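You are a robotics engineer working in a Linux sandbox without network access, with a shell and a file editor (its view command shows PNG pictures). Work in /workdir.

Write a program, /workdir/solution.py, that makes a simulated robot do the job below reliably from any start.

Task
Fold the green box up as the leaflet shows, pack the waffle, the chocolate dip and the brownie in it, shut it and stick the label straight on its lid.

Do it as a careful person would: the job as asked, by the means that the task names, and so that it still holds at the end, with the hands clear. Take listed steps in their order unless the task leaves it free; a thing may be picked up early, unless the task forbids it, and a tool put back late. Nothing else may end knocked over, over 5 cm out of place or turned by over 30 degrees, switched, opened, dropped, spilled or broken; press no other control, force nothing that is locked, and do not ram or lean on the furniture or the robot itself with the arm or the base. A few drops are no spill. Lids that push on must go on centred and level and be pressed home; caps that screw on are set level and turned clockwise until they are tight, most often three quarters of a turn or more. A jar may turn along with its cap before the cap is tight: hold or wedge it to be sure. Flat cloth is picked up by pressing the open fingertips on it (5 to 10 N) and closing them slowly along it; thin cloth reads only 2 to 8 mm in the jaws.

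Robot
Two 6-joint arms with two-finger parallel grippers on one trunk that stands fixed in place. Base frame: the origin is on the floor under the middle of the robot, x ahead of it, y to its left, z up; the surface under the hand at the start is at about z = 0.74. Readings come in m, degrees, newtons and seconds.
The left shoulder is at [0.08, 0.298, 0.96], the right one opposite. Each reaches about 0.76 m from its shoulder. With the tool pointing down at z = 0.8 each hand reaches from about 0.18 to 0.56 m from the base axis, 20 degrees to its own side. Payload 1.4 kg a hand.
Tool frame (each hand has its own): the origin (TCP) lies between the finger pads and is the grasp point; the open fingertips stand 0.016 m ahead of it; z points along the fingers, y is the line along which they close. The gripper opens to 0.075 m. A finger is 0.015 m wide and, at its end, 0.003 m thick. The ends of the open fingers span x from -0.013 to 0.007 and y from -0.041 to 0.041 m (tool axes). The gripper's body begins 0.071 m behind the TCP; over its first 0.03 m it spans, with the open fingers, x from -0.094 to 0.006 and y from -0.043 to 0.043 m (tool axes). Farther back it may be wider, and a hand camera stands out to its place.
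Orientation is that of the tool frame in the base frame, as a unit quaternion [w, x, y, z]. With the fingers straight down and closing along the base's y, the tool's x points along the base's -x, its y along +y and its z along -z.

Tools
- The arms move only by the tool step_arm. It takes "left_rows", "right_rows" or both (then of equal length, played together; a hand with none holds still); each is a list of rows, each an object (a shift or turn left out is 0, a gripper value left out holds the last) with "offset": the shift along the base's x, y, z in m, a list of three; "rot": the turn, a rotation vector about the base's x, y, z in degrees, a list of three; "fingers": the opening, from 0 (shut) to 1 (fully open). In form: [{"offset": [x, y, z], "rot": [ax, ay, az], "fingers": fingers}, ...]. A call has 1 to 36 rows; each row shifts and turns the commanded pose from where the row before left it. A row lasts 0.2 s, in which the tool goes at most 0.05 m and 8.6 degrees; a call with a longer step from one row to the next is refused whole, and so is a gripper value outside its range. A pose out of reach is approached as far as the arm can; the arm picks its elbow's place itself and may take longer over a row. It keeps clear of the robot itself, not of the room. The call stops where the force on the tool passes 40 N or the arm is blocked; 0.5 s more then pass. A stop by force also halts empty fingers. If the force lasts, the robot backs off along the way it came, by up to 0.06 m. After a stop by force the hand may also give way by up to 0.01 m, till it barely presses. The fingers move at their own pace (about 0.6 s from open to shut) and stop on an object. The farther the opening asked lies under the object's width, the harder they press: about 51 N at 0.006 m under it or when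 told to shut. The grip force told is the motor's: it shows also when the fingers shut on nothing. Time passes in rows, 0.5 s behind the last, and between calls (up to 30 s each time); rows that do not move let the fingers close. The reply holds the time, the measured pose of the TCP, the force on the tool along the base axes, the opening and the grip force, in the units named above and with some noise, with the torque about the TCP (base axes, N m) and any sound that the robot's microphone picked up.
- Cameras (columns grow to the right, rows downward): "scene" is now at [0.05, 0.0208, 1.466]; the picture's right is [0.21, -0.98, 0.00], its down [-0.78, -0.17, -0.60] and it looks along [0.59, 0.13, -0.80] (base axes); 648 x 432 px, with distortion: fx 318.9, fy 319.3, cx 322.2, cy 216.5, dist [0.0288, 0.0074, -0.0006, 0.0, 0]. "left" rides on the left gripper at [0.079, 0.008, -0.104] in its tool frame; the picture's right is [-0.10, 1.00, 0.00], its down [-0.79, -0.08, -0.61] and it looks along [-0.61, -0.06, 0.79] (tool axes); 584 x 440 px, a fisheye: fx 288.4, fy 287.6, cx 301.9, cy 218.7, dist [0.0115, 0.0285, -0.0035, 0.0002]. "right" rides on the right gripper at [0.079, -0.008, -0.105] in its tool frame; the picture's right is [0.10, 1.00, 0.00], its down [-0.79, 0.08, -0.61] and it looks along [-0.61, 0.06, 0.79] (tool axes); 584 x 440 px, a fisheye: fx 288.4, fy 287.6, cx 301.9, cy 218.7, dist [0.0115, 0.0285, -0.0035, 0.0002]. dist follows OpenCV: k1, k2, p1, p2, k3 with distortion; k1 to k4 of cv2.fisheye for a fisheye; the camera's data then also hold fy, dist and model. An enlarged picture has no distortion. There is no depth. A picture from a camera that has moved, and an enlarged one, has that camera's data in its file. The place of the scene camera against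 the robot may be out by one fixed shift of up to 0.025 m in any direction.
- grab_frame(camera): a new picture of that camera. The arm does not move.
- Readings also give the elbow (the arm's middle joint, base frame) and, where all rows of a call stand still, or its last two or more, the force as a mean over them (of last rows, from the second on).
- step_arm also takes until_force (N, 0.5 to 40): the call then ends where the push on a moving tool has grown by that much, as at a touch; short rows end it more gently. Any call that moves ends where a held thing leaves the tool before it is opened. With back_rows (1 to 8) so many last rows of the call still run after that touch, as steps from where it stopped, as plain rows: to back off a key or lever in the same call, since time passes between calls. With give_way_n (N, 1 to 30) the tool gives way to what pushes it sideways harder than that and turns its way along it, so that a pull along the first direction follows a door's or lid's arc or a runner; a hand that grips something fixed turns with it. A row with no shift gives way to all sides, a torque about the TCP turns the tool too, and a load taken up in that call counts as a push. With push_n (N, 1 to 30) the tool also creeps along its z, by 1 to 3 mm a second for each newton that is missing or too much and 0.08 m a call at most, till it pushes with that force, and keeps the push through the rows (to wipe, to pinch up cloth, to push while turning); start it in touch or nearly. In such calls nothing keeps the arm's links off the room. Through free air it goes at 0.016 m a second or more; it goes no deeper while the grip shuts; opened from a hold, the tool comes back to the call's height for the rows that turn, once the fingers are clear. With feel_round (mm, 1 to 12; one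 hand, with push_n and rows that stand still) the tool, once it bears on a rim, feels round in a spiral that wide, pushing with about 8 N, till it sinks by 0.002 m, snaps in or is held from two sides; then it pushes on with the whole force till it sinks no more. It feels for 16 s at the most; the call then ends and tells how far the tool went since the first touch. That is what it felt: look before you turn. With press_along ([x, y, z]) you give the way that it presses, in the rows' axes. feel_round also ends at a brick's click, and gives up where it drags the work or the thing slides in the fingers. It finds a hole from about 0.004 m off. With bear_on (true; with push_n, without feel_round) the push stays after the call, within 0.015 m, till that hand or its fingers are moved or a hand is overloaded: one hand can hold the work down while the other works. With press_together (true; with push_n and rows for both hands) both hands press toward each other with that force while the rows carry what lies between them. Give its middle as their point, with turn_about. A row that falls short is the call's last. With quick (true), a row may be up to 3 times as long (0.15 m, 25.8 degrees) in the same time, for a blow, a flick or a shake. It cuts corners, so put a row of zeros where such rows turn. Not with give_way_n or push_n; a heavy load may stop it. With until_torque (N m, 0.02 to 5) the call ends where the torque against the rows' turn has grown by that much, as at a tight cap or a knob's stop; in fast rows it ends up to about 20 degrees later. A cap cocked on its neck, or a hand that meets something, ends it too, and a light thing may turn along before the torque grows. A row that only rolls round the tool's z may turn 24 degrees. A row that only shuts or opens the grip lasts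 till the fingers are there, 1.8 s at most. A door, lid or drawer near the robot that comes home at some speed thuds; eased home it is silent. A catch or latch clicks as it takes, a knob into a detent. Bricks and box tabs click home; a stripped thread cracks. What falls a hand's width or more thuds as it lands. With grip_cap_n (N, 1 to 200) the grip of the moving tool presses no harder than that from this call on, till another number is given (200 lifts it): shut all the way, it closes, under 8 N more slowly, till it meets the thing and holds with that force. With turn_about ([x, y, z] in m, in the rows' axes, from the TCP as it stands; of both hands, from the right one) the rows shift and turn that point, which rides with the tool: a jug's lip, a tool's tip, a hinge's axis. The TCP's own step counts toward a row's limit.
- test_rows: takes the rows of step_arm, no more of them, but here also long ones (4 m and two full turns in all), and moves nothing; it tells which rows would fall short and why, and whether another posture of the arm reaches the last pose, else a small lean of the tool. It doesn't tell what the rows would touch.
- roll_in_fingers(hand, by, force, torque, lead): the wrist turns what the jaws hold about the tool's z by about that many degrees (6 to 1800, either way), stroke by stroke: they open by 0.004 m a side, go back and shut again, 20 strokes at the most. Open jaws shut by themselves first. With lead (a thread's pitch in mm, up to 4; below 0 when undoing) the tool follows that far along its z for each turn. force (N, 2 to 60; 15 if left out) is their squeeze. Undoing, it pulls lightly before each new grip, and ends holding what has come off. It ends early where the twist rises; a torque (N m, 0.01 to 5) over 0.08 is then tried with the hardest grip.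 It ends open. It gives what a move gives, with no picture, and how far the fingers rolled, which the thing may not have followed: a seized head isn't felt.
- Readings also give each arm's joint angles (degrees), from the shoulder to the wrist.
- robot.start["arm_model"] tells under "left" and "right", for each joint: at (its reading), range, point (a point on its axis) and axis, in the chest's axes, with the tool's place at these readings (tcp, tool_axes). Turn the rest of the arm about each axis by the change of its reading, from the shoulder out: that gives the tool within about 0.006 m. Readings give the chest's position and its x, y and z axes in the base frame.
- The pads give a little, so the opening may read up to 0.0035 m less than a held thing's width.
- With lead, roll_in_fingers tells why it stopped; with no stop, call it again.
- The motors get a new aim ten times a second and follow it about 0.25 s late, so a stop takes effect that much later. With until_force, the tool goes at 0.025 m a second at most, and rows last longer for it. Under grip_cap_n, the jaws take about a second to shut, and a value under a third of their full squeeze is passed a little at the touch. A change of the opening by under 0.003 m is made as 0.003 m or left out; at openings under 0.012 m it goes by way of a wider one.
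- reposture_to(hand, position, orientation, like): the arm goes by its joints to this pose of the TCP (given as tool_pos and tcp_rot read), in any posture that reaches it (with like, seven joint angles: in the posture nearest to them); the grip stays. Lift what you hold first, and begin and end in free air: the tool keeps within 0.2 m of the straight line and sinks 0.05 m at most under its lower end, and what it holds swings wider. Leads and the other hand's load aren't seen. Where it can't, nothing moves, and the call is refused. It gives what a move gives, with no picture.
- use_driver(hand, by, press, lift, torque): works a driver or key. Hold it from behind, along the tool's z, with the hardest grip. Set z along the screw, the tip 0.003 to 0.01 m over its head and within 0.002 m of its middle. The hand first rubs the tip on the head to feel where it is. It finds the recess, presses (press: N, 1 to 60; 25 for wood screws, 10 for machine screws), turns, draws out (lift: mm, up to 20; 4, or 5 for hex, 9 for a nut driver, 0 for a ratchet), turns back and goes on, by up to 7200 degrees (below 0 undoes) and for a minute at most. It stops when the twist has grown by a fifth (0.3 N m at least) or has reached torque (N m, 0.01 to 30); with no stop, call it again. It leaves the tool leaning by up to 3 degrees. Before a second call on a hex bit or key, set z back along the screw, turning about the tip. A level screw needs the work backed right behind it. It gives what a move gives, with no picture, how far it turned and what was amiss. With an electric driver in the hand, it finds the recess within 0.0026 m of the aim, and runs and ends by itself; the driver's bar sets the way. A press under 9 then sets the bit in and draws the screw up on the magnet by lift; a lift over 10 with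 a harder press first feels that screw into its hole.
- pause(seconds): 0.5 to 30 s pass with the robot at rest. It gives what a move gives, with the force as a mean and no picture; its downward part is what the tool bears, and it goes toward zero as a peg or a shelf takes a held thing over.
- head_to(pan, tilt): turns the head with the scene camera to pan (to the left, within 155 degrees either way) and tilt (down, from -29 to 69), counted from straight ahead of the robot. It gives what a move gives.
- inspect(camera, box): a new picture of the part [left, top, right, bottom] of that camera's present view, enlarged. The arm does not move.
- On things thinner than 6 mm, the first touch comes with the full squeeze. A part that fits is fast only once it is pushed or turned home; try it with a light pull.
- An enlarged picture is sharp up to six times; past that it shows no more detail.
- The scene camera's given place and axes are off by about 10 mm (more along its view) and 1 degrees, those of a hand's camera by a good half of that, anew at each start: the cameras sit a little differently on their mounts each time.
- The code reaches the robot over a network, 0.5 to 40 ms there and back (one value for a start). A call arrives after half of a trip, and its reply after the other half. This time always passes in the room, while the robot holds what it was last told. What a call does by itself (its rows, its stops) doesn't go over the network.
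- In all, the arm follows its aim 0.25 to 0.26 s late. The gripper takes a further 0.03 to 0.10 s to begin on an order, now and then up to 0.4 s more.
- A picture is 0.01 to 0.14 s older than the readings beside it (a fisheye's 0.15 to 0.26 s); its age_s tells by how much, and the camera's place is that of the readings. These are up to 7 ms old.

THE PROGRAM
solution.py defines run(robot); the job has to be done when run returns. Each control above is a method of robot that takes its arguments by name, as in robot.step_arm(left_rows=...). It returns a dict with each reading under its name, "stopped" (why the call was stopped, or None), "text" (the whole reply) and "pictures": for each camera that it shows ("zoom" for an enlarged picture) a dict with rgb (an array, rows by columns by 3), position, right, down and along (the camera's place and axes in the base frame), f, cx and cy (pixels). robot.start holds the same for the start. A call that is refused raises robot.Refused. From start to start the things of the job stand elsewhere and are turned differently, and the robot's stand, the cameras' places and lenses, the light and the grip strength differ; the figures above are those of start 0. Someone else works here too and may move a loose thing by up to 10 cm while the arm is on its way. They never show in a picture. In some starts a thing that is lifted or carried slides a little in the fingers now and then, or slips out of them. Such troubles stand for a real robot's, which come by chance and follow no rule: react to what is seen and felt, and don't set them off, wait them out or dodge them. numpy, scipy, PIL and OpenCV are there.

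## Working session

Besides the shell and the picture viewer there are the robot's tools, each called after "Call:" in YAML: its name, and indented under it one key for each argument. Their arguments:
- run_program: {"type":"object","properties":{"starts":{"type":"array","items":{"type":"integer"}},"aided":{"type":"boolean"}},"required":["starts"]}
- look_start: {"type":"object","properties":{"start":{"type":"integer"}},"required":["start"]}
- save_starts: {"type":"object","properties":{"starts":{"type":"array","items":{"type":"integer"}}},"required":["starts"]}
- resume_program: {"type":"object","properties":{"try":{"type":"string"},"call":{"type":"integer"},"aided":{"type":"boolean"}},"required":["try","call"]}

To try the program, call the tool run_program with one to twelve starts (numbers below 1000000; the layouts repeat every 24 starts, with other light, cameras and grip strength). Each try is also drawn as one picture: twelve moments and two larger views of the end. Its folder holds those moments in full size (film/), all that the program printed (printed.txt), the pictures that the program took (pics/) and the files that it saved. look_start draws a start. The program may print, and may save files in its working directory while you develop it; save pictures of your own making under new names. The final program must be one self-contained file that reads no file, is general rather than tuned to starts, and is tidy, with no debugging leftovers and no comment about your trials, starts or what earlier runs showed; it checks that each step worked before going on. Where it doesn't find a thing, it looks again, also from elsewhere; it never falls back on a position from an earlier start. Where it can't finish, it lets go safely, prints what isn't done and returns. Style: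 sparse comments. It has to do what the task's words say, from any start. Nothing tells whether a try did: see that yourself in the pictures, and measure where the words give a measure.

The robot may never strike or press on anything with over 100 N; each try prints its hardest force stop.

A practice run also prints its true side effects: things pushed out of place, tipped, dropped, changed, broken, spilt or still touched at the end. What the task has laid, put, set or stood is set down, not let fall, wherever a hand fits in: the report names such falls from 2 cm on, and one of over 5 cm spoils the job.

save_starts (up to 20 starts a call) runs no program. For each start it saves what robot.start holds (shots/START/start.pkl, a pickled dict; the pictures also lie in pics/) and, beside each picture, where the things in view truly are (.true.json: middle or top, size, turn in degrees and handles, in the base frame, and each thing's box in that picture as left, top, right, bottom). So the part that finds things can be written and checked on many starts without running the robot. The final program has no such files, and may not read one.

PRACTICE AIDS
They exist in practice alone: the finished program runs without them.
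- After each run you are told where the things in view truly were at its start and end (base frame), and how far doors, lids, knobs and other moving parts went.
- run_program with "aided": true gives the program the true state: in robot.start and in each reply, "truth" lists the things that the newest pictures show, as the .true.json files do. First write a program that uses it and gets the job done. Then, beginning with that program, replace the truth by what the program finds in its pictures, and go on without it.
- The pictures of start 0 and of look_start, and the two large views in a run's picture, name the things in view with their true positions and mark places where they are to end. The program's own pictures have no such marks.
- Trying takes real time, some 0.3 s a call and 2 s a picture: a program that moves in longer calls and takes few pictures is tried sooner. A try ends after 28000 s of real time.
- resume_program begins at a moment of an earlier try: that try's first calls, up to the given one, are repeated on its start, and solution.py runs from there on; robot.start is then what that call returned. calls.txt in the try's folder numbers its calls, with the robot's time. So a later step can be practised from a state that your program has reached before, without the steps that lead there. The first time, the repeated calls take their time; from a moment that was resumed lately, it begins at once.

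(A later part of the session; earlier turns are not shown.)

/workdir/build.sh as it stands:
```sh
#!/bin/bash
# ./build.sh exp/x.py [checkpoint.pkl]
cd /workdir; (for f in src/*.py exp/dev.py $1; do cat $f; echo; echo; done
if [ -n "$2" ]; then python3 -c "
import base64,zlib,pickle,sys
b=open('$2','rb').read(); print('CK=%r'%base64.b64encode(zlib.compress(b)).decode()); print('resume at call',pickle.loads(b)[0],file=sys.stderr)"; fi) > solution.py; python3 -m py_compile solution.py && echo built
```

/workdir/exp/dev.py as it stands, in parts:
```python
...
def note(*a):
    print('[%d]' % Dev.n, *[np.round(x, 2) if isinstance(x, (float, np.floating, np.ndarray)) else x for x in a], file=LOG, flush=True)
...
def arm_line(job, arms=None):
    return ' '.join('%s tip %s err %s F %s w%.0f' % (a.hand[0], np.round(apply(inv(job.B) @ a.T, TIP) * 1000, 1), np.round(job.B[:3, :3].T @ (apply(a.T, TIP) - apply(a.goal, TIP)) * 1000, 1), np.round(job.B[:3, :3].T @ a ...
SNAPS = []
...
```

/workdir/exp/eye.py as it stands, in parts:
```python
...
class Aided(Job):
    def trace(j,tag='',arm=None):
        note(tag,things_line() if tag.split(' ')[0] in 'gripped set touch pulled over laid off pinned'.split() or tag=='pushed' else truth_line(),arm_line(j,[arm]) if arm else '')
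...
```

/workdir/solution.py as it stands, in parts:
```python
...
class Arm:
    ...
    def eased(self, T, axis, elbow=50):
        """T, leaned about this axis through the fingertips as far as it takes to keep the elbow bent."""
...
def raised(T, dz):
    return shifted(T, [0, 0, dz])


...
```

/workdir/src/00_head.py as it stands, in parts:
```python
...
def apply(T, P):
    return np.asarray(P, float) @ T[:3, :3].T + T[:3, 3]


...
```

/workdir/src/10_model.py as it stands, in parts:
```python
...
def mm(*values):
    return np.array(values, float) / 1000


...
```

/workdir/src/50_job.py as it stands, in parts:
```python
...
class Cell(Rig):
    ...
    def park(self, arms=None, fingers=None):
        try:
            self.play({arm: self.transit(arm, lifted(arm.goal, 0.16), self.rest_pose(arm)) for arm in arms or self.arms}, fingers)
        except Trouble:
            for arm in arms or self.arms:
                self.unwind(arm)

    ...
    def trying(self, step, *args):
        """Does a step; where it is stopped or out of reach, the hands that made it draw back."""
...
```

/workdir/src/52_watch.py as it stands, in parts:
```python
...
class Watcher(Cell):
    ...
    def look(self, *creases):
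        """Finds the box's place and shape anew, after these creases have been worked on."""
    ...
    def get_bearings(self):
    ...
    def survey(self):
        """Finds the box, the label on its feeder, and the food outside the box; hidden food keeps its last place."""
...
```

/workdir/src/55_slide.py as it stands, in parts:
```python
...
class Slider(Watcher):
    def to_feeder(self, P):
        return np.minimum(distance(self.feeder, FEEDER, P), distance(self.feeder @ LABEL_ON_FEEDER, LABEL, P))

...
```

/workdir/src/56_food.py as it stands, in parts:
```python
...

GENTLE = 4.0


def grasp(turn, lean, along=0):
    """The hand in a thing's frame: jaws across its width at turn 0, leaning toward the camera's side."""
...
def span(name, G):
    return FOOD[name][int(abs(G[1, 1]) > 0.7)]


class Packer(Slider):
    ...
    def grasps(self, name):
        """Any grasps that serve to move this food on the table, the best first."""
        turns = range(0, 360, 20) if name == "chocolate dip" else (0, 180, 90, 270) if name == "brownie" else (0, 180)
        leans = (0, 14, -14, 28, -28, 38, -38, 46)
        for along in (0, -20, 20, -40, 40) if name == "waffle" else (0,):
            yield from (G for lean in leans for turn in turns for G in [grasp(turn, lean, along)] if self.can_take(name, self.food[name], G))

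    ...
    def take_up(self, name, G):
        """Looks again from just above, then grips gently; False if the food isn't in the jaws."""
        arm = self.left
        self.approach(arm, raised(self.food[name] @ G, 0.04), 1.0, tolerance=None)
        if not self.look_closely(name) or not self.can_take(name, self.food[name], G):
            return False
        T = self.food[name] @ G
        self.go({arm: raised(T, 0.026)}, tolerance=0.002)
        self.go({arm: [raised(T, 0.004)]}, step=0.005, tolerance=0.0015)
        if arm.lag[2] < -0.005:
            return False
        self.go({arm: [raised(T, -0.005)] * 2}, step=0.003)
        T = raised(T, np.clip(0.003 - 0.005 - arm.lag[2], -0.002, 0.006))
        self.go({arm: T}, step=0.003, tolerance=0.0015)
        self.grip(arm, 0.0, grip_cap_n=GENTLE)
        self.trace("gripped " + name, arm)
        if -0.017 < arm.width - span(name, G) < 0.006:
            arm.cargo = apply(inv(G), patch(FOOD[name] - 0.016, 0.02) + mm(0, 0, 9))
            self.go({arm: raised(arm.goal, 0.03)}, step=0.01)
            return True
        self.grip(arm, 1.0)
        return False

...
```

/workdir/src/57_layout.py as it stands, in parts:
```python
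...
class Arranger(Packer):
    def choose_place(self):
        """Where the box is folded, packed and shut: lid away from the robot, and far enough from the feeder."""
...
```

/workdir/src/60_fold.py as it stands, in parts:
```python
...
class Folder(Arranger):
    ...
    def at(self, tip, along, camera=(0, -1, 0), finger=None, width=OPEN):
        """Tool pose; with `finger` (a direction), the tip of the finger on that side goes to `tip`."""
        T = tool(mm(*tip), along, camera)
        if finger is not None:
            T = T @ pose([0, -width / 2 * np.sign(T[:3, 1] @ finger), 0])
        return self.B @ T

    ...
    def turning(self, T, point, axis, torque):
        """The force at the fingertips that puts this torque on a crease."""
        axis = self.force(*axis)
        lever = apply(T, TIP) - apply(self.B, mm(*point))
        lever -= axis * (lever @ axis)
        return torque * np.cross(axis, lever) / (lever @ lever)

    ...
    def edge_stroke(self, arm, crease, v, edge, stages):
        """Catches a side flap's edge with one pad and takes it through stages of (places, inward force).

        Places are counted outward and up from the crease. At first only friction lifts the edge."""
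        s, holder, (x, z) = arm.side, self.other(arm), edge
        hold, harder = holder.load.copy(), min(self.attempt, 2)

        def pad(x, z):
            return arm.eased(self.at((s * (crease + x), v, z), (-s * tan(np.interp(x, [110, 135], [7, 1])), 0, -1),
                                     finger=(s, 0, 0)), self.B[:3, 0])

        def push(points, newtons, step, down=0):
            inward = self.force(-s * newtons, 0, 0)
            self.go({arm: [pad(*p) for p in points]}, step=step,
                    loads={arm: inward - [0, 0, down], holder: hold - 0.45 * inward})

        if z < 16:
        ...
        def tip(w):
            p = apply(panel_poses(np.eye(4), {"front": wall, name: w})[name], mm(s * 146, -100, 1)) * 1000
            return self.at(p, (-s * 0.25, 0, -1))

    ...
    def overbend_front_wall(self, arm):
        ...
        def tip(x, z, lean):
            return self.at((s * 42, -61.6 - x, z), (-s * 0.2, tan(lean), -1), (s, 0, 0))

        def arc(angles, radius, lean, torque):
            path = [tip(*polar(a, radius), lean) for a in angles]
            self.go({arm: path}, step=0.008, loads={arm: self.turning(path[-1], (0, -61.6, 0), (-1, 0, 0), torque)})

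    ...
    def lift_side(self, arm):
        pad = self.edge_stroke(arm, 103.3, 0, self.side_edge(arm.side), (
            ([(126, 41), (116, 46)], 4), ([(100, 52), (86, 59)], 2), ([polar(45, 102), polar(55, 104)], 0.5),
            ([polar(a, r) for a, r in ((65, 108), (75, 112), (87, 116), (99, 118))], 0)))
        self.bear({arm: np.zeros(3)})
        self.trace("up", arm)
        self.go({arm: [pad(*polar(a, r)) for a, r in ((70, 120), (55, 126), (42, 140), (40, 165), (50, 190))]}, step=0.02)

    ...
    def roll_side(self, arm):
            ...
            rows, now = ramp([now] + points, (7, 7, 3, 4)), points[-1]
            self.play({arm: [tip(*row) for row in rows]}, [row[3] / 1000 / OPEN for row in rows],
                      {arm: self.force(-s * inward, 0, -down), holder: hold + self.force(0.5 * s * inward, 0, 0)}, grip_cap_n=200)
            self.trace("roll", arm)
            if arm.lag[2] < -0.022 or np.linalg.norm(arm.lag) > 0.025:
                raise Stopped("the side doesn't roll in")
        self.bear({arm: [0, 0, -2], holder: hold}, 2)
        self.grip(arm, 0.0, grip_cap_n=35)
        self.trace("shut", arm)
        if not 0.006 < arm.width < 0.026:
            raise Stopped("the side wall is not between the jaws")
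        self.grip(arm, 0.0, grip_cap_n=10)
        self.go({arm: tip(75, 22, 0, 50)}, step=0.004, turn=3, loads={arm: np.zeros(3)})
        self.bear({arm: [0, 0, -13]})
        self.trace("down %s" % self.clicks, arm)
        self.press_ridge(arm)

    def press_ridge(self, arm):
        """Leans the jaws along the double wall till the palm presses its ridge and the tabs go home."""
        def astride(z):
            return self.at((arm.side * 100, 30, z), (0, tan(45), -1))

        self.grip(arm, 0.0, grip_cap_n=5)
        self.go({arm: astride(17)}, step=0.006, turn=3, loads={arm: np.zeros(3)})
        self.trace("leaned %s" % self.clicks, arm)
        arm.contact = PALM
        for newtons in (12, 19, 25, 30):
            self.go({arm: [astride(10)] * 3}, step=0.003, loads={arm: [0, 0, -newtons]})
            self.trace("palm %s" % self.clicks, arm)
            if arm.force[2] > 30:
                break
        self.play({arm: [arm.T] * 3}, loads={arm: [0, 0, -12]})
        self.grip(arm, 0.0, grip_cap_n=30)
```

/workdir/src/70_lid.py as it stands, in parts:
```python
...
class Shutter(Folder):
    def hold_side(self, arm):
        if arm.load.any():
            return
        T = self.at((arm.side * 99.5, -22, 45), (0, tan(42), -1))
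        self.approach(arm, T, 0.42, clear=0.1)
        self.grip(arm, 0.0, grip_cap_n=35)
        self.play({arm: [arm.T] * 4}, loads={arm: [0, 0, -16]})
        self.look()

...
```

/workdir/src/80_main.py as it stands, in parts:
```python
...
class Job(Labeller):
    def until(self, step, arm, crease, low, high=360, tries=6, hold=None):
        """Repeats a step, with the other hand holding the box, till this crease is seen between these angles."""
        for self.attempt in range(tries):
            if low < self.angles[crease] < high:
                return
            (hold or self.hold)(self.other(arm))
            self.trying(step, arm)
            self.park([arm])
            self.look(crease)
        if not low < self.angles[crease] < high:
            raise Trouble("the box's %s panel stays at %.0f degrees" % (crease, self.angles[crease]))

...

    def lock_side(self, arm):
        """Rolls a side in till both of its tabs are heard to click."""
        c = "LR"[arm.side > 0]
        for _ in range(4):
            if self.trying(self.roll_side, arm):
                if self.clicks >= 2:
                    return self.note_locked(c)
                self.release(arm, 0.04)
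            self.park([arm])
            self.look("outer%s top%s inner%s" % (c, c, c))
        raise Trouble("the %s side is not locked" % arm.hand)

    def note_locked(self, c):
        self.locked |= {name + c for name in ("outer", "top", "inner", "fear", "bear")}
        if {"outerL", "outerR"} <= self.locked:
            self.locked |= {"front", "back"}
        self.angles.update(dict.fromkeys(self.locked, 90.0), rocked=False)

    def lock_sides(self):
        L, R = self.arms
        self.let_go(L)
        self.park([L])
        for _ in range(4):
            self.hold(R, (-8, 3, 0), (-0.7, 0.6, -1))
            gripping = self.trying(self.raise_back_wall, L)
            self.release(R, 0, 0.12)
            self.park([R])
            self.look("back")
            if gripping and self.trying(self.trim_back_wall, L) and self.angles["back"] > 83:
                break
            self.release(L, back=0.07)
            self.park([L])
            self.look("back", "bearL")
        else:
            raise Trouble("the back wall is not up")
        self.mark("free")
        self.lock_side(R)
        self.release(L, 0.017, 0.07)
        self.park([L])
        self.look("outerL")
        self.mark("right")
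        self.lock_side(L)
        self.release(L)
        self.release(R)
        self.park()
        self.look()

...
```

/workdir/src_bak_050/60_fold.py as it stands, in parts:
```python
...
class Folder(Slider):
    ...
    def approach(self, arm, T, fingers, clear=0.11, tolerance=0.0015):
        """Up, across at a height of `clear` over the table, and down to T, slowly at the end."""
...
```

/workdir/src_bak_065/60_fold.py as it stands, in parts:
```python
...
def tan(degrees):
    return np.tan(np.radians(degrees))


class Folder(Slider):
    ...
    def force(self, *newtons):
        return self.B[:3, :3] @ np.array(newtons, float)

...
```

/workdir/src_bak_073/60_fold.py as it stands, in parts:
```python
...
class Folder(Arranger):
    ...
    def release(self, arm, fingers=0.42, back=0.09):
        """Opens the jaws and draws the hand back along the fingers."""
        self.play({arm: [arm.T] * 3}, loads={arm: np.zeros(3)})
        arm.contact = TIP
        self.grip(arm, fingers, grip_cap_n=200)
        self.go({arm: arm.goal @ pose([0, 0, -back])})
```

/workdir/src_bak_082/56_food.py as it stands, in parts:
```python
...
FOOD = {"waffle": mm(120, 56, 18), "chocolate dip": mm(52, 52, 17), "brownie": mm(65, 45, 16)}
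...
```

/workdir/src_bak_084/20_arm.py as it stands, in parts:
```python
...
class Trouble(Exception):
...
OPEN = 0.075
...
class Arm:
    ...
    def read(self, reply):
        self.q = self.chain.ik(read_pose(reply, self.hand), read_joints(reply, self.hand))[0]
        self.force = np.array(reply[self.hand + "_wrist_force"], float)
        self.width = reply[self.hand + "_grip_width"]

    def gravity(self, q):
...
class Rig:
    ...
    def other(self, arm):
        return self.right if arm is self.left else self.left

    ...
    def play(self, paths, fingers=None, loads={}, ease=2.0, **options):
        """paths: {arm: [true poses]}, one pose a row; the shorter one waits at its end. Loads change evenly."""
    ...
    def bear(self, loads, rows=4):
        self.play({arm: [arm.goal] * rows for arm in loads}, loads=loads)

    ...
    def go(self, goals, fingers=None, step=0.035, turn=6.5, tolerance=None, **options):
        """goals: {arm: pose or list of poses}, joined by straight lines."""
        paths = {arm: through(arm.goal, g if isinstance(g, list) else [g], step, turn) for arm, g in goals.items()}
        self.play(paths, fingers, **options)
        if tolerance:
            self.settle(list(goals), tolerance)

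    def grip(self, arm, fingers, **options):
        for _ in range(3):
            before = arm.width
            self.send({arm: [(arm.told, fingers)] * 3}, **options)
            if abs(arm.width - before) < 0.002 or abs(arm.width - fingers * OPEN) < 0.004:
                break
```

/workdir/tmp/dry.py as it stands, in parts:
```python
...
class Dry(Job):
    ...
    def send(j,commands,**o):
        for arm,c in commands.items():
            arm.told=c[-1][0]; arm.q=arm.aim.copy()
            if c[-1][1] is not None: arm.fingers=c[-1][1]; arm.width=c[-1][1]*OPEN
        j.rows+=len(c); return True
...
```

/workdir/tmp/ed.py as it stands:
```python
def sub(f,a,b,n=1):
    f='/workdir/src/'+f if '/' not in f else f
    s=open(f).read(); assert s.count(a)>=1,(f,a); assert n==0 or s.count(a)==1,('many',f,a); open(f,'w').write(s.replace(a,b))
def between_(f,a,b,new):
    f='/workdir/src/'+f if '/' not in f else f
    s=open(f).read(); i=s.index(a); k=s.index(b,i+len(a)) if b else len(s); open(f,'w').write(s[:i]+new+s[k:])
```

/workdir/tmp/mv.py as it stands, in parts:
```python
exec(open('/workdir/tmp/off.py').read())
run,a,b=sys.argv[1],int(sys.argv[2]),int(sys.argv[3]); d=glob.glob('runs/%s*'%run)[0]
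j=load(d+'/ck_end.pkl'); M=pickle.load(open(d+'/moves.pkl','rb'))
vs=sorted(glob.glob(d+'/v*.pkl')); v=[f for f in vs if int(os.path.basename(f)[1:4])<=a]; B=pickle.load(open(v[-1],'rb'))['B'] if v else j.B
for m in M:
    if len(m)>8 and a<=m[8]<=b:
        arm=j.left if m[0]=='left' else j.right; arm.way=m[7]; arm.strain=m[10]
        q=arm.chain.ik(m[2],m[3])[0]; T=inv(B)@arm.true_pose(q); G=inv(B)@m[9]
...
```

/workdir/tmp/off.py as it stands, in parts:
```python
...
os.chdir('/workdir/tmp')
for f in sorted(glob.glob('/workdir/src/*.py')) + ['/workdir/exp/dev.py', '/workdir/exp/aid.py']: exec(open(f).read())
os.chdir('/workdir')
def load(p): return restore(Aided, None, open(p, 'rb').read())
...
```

```bash
cd /workdir && python3 - <<'E'
exec(open('/workdir/tmp/ed.py').read())
sub('src/20_arm.py','''        self.width = reply[self.hand + "_grip_width"]
''','''        self.width, self.squeeze = reply[self.hand + "_grip_width"], reply[self.hand + "_grasp_force"]
''')
sub('exp/dev.py',"F %s w%.0f' % (a.hand[0]","F %s g%.1f w%.0f' % (a.hand[0]")
sub('exp/dev.py',"@ a.force), a.width * 1000)","@ a.force), a.squeeze, a.width * 1000)")
# rolling
sub('src/60_fold.py','''        self.trace("shut", arm)
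        if not 0.006 < arm.width < 0.026:''','''        self.trace("shut", arm)
        for _ in range(2):
            if 0.017 < arm.width < 0.036:
                # The tabs are caught on the floor: squeeze again, lower down.
                self.grip(arm, (arm.width + 0.008) / OPEN, grip_cap_n=200)
                self.go({arm: [tip(64, 10, -10, 50)] * 3}, step=0.004, loads={arm: [0, 0, -9]})
                self.bear({arm: np.zeros(3)}, 2)
                self.grip(arm, 0.0)
                self.trace("again", arm)
        if not 0.006 < arm.width < 0.026:''')
sub('src/60_fold.py','''            if arm.force[2] > 30:
                break
        self.play({arm: [arm.T] * 3}, loads={arm: [0, 0, -12]})
        self.grip(arm, 0.0, grip_cap_n=30)
''','''            if arm.force[2] > 30:
                break
''')
sub('src/70_lid.py','''    def hold_side(self, arm):
        if arm.load.any():
            return
        T = self.at((arm.side * 99.5, -22, 45), (0, tan(42), -1))
        self.approach(arm, T, 0.42, clear=0.1)
''','''    def hold_side(self, arm, v=-22, z=45):
        if arm.load.any():
            return
        self.approach(arm, self.at((arm.side * 99.5, v, z), (0, tan(42), -1)), 0.42, clear=0.1)
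''')
between_('src/80_main.py','    def lock_side(self, arm):','    def note_locked','''    def lock_side(self, arm):
        """Rolls a side in till both of its tabs are heard to click."""
        c, holder = "LR"[arm.side > 0], self.other(arm)
        for _ in range(5):
            if arm is self.left:
                self.hold_side(holder, 14, 24)
            done = self.trying(self.roll_side, arm)
            if done:
                self.release(arm, 0.022 if self.clicks >= 2 else 0.04)
            self.park([arm])
            if done and self.clicks >= 2:
                return self.note_locked(c)
            if arm is self.left:
                self.release(holder)
                self.park([holder])
            self.look("outer%s top%s inner%s" % (c, c, c))
        raise Trouble("the %s side is not locked" % arm.hand)

''')
sub('src/80_main.py','''        self.lock_side(L)
        self.release(L)
        self.release(R)
        self.park()
''','''        self.lock_side(L)
        self.release(R)
        self.park([R])
''')
sub('src/60_fold.py','''            self.go({arm: path}, step=0.008, loads={arm: self.turning(path[-1], (0, -61.6, 0), (-1, 0, 0), torque)})''','''            self.go({arm: path}, step=0.005 if angles[0] > 100 else 0.008, loads={arm: self.turning(path[-1], (0, -61.6, 0), (-1, 0, 0), torque)})''')
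E
grep -n "def lock_side" -A22 src/80_main.py | head -5; sed -n '/def between_/,/^$/p' tmp/ed.py; awk -F'[][]' '$2>=203 && $2<=245' runs/083_start62/log.txt | cut -c1-220; python3 tmp/mv.py 083_start62 222 240 | cut -c1-170
```

```text
37:    def lock_side(self, arm):
38-        """Rolls a side in till both of its tabs are heard to click."""
39-        c, holder = "LR"[arm.side > 0], self.other(arm)
40-        for _ in range(5):
41-            if arm is self.left:
def between_(f,a,b,new):
    f='/workdir/src/'+f if '/' not in f else f
    s=open(f).read(); i=s.index(a); k=s.index(b,i+len(a)) if b else len(s); open(f,'w').write(s[:i]+new+s[k:])
[203] look front,fearL,fearR [477, 44] -93 ERR[1, 2, 0] F=63/61 feL=12/10 beL=108/96!  1035/206 
[222] look  [428, 42] -91  F=63 tuck=-5 feL=12 beL=107  1829/168 
[231] look  [428, 42] -91  F=63 tuck=-5 feL=12 beL=104/96  1485/146 
[237] STOPPED stopped in row 4 (right hand): the force on the tool passed its limit at 40 N (the readings are from after the stop); the commanded pose is now the measured one
[238] trying stopped in row 4 (right hand): the force on the tool passed its limit at 40 N (the readings are from after the stop); the commanded pose is now the measured one
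[243] look front,fearL,fearR [446, 42] -95  F=66/64 tuck=92 feL=12/10 beL=97 wL=-5  1431/182 
223 r tips [39.5 18.3  6.6] lag [-5.6  5.1  5.4] F [0. 0. 2.] q [29 55 77 31 66 32] 
224 r tips [35.3 24.7  7.5] lag [-1.4 -1.3  4.4] F [-1.  1. -2.] q [29 55 77 29 66 33] 
225 r tips [35.3 21.2  9.5] lag [-1.5  2.2  2.5] F [-0. -0. -2.] q [29 55 77 30 64 33] 
226 r tips [35.6 20.8  9.9] lag [-1.7  2.5  2.1] F [ 0. -0. -1.] q [29 55 77 31 64 33] 
227 r tips [34.9 21.9 10.2] lag [-1.1  1.5  1.8] F [-2.  4. -1.] q [29 55 77 30 64 33] 
228 r tips [35.  21.   1.4] lag [-1.1  2.2 -1.5] F [ 0. -1.  1.] q [29 56 77 29 64 33] 
229 r tips [36.5 21.4 -4.1] lag [-2.6  1.8  4.1] F [-2.  1. 19.] q [29 57 78 29 65 32] 
230 r tips [36.6 21.3 -4.1] lag [-2.7  1.9  4.1] F [-1.  1. 19.] q [29 57 78 29 65 32] 
232 l tips [ -42.6 -116.1   38. ] lag [4.8 8.6 0.2] F [0. 1. 2.] q [ 47  18 133  14  97 -43] 
233 l tips [ -38.2 -111.2   35.8] lag [0.4 3.7 2.3] F [-1. -2.  0.] q [ 47  19 132  13  97 -44] 
234 l tips [ -36.6 -106.8   39.3] lag [-1.3 -0.8 -1.1] F [-0. -0. -1.] q [ 46  19 132  13  97 -45] 
235 l tips [-43.1 -93.2  34.9] lag [5.2 6.7 3.2] F [ 0. -1.  2.] q [ 46  20 133   8 100 -47] 
236 l tips [-39.  -59.1  53.2] lag [1.  5.3 0.6] F [-2. -4.  2.] q [ 42  21 126  13  98 -50] F=94
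237 l tips [-38.1 -32.9  43.8] lag [-0.   5.4  0.5] F [ 1. -0.  2.] q [ 39  26 122  11  97 -53] F=124 feL=1
238 r tips [35.5 22.7 -4.2] lag [-1.6  0.5  4.1] F [-0.  1. 17.] q [29 57 78 28 65 32] F=96 feL=10
239 l tips [-43.6 -44.2  41.5] lag [3.1 7.2 0.8] F [ 0.  0. -2.] q [ 40  25 122  15  97 -51] F=87
240 l tips [-44.1 -52.4  38.7] [-44.2 -41.2  43. ] lag [3.7 9.8 1.4] F [ 1.  1. -2.] q [ 40  25 122  16  97 -51] F=91
```

```bash
cd /workdir && awk -F'[][]' '$2>=292 && $2<=385' runs/083_start62/log.txt | grep -v TEXT | cut -c1-170 | head -20; python3 tmp/mv.py 083_start62 293 322 | grep " l " | cut -c1-170 | head -24
```

```text
[292] look fearL [428, 48] -91  F=84 tuck=91 feL=93/93 beL=97 wL=-5 feR=-46/-42  1489/127 
[304] up box [0.421, 0.057, 0.741] -90 tilt 0 | F=82 feL=93 beL=96 oL=1 feR=-42 beR=1 l tip [-49.4  -2.1 124.4] err [-1.8 -2.1  3.3] F [-2. -3. -0.] w75
[307] look outerL topL [428, 48] -91  F=84 tuck=91 feL=92 beL=96 wL=-5 feR=-47/-42  1493/120 
[319] up box [0.421, 0.056, 0.741] -90 tilt 0 | F=82 feL=93 beL=96 oL=1 feR=-42 beR=1 l tip [-48.9  -2.7 125. ] err [-1.3 -2.7  3.9] F [-2. -5. -1.] w75
[322] look outerL topL [428, 48] -91  F=84 tuck=91 feL=92 beL=97 wL=-5 feR=-47/-42  1477/136 
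[333] up box [0.422, 0.054, 0.741] -90 tilt 0 | F=82 feL=93 beL=95 feR=-42 beR=1 l tip [-49.2  -3.8 123. ] err [-1.6 -3.8  1.8] F [-2. -5. -1.] w75
[336] look outerL topL [428, 45] -91  F=84 tuck=91 feL=93 beL=97 wL=-5 tL=4 feR=-46/-42  1487/121 
[348] up box [0.422, 0.053, 0.741] -90 tilt 0 | F=82 feL=93 beL=95 feR=-42 beR=1 l tip [-49.   -3.  123.7] err [-1.4 -3.   2.6] F [-2. -6. -0.] w75
[351] look outerL topL [428, 44] -91  F=85 tuck=91 feL=92 beL=96 wL=-5 tL=7 feR=-47/-42  1492/124 
[363] up box [0.422, 0.052, 0.741] -90 tilt 0 | F=82 feL=93 beL=95 oL=21 tL=24 feR=-42 beR=1 l tip [-50.1  -2.9 124.5] err [-2.5 -2.9  3.4] F [-2. -5. -1.] w75
[366] look outerL topL [429, 43] -91  F=84 tuck=91 feL=93 beL=96 wL=-5 oL=21/21 tL=25 feR=-46/-42  1501/121 
[374] up box [0.422, 0.052, 0.741] -90 tilt 0 | F=82 feL=93 oL=76 tL=37 iL=8 feR=-42 beR=1 l tip [-52.4  -3.4 122.7] err [-4.8 -3.4  1.6] F [-4. -5. -1.] w75
[377] look outerL topL [428, 43] -91  F=84 tuck=91 feL=92 beL=96 wL=-5 oL=37/37 tL=28 feR=-46/-42  1478/126 
[380] CKPT fold_left call 380
[380] == fold_right
293 l tips [-177.5   -5.5   10. ] [-252.4   -6.4    8.5] lag [ 0.   5.  -3.6] F [-0.  0.  2.] q [ 4 46 91 49 89  7] 
294 l tips [-177.9   -6.4    1.5] [-252.8   -7.5    0.6] lag [0.4 6.  4.6] F [-1. -3.  1.] q [ 4 47 91 48 90  7] 
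295 l tips [-178.2   -0.5    2.9] [-253.1   -0.6    1.9] lag [ 0.7 -0.4  3.3] F [-0. -0. -2.] q [ 4 47 90 48 90  6] 
296 l tips [-178.6   -3.8   -3.4] [-253.3   -3.8   -4.4] lag [5.  2.8 1.6] F [-2. -1.  6.] q [ 4 47 91 47 90  6] tL=0
297 l tips [-170.    -3.3   -3.3] [-245.    -3.4   -5. ] lag [4.5 2.4 1.8] F [-9. -4.  4.] q [ 5 48 90 47 89  7] 
298 l tips [-169.5   -3.9   -3.5] [-244.5   -3.7   -5.2] lag [6.1 2.9 2. ] F [-12.  -4.   3.] q [ 5 48 90 47 89  7] 
299 l tips [-159.    -3.    38.9] [-233.9   -2.9   36.8] lag [-1.8  2.  -1.3] F [-6. -1. -3.] q [ 6 43 88 54 89  8] iL=12 tL=12 oL=6
300 l tips [-124.5   -3.2   57.1] [-198.5   -3.2   45. ] lag [-20.4   2.3  -1.4] F [-0. -0. -1.] q [ 8 42 87 55 81 10] tL=-0 oL=1 iL=-0
301 l tips [-106.2   -2.2   71.2] [-180.1   -2.8   59.5] lag [-8.9  1.7 -1.8] F [ 0. -0. -2.] q [10 41 85 57 82 13] 
302 l tips [-87.5  -2.6  94.3] [-161.8   -3.2   84.8] lag [-1.   2.2  0.2] F [-0.  0. -2.] q [13 40 81 63 84 16] 
303 l tips [-12.4  -3.  129.5] [-86.7  -3.5 120.1] lag [ 2.   2.8 -3.7] F [-2. -4. -1.] q [23 43 67 72 84 25] 
304 l tips [-12.1  -2.1 129. ] [-86.5  -3.  119.9] lag [ 1.7  2.1 -3.3] F [-2. -3. -0.] q [23 43 67 72 85 26] 
305 l tips [-150.    -1.4  151.8] [-224.7   -2.2  146.4] lag [-0.6  0.9 -0.9] F [ 0. -0. -1.] q [ 6 35 75 75 86  9] 
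306 l tips [-390.4 -177.6  231.6] [-456.9 -212.   231.9] lag [ 0.6  3.4 -4.6] F [ 0. -0. -1.] q [-42   6  96  84  90 -13] 
308 l tips [-176.5   -5.2    9.8] [-251.4   -5.9    8.7] lag [-0.4  4.5 -3.6] F [-1.  0.  2.] q [ 4 46 91 49 90  7] 
309 l tips [-175.9   -6.5    2.7] [-250.8   -7.1    1.4] lag [-1.   5.8  3.6] F [ 0. -4.  2.] q [ 4 47 91 49 90  7] 
310 l tips [-175.8    0.5    4.7] [-250.7   -0.4    3.4] lag [-1.1 -1.1  1.6] F [-1.  0. -2.] q [ 4 47 90 48 90  7] 
311 l tips [-175.6   -2.5   -3.4] [-250.3   -3.4   -4.5] lag [2.6 1.9 1.6] F [-1.  2.  8.] q [ 4 48 91 47 90  7] 
312 l tips [-170.    -1.8   -3.1] [-245.    -2.8   -5. ] lag [5.2 1.3 1.8] F [-10.  -3.   4.] q [ 5 48 90 47 89  8] 
313 l tips [-169.1   -2.2   -3. ] [-244.1   -3.2   -5. ] lag [6.2 1.7 1.7] F [-14.  -3.   4.] q [ 5 48 90 47 89  8] 
314 l tips [-124.9   -2.7   44.8] [-199.    -2.7   33.7] lag [-35.7   1.7  -2.7] F [ 0. -0. -2.] q [ 8 43 88 53 82 10] 
315 l tips [-122.9   -3.4   58.3] [-196.8   -3.7   46. ] lag [-21.5   2.7  -2.5] F [-0. -1. -2.] q [ 8 42 87 55 81 10] 
316 l tips [-105.3   -2.7   70.4] [-179.3   -3.8   58.6] lag [-9.2  2.4 -0.9] F [ 0. -0. -2.] q [10 41 86 57 82 13] 
317 l tips [-87.7  -2.5  93.7] [-161.9   -3.7   83.9] lag [-0.3  2.5  1. ] F [-1.  1. -1.] q [13 40 81 63 83 16] 
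```

```bash
cd /workdir && for d in runs/079* runs/080* runs/081* runs/083*; do echo -n "$(basename $d|sed 's/_start/:/') L$(grep -ac "\] up box.* l tip" $d/log.txt)R$(grep -ac "\] up box.* r tip" $d/log.txt) "; done; echo
```

```text
079:0 L2R2 079:13 L1R1 079:16 L1R1 079:19 L2R2 079:2 L2R0 079:3 L1R1 079:6 L1R4 079:9 L1R2 080:25 L2R2 080:28 L1R2 080:29 L2R5 080:30 L2R2 080:31 L0R0 080:37 L1R2 080:38 L1R2 080:47 L1R2 081:27 L1R2 081:32 L1R1 081:35 L1R2 081:40 L2R3 081:45 L1R2 081:49 L2R2 081:53 L1R1 081:54 L2R2 081:55 L1R2 081:62 L1R2 083:40 L2R2 083:62 L6R2 
```

```bash
cd /workdir && python3 - <<'E'
exec(open('/workdir/tmp/ed.py').read())
sub('src/60_fold.py','''        hold, harder = holder.load.copy(), min(self.attempt, 2)

        def pad(x, z):
            return arm.eased(self.at((s * (crease + x), v, z), (-s * tan(np.interp(x, [110, 135], [7, 1])), 0, -1),''','''        hold, harder = holder.load.copy(), self.attempt % 3
        least = np.clip(np.degrees((self.to_feeder(apply(self.B, mm(s * 242, v, 0))) - 0.048) / OPEN), 1, 6 - 5 * (self.attempt % 4 == 3))

        def pad(x, z):
            return arm.eased(self.at((s * (crease + x), v, z), (-s * tan(np.interp(x, [110, 135], [7, least])), 0, -1),''')
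sub('src/60_fold.py','''([(126, 41), (116, 46)], 4), ([(100, 52), (86, 59)], 2)''','''([(128, 37), (124, 39)], 7), ([(116, 45)], 4), ([(100, 52), (86, 59)], 2)''')
sub('src/80_main.py','tries=6, hold=None','tries=10, hold=None')
sub('src/56_food.py','''        self.grip(arm, 0.0, grip_cap_n=GENTLE)
''','''        self.grip(arm, span(name, G) * YIELD[name] / OPEN, grip_cap_n=GENTLE)
''')
sub('src/56_food.py','''GENTLE = 4.0
''','''GENTLE = 4.0
# The jaws are not told to shut any farther than to this part of the food's width.
YIELD = {"waffle": 0.82, "chocolate dip": 0.96, "brownie": 0.82}
''')
E
cat > exp/grip.py <<'E'
def experiment(j):
    j.attempt=0; j.get_bearings(); j.survey(); j.choose_place(); arm=j.left
    mode=int(round(j.robot.start['left_tool_pos'][0]*1e4))%2; note('MODE',mode)
    for name in FOOD:
        G=next(j.grasps(name),None)
        if G is None: note('no grasp',name); continue
        j.take_up(name,G); T=j.food[name]@G
        j.trace('gripped up',arm)
        if not len(arm.cargo): j.park([arm]); continue
        j.go({arm:raised(T,0.003)},step=0.006); j.grip(arm,1.0); arm.cargo=arm.cargo[:0]; out=[]
        for k in range(14):
            j.send({arm:[(arm.told,span(name,G)*YIELD[name]/OPEN*mode)]*3},grip_cap_n=GENTLE); a=(arm.width,arm.squeeze)
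            j.send({arm:[(arm.told,span(name,G)*YIELD[name]/OPEN*mode)]*3},grip_cap_n=GENTLE)
            out.append('%.1f/%.1f>%.1f/%.1f'%(a[0]*1000,a[1],arm.width*1000,arm.squeeze)); j.grip(arm,1.0)
        note(name,span(name,G),*out)
        j.go({arm:raised(T,0.05)},step=0.012); j.grip(arm,0.6,grip_cap_n=GENTLE); note('empty',arm.width*1000,arm.squeeze)
        j.park([arm],1.0)
E
./build.sh "exp/eye.py exp/grip.py"; python3 - <<'E'
import pickle,glob
for s in range(24):
    print(s,int(round(pickle.load(open('/workdir/shots/%d/start.pkl'%s,'rb'))['left_tool_pos'][0]*1e4))%2,end='; ')
E
```

```text
built
0 0; 1 1; 2 0; 3 0; 4 0; 5 1; 6 0; 7 1; 8 1; 9 1; 10 1; 11 0; 12 1; 13 1; 14 0; 15 0; 16 1; 17 0; 18 0; 19 1; 20 1; 21 0; 22 1; 23 0; 
```

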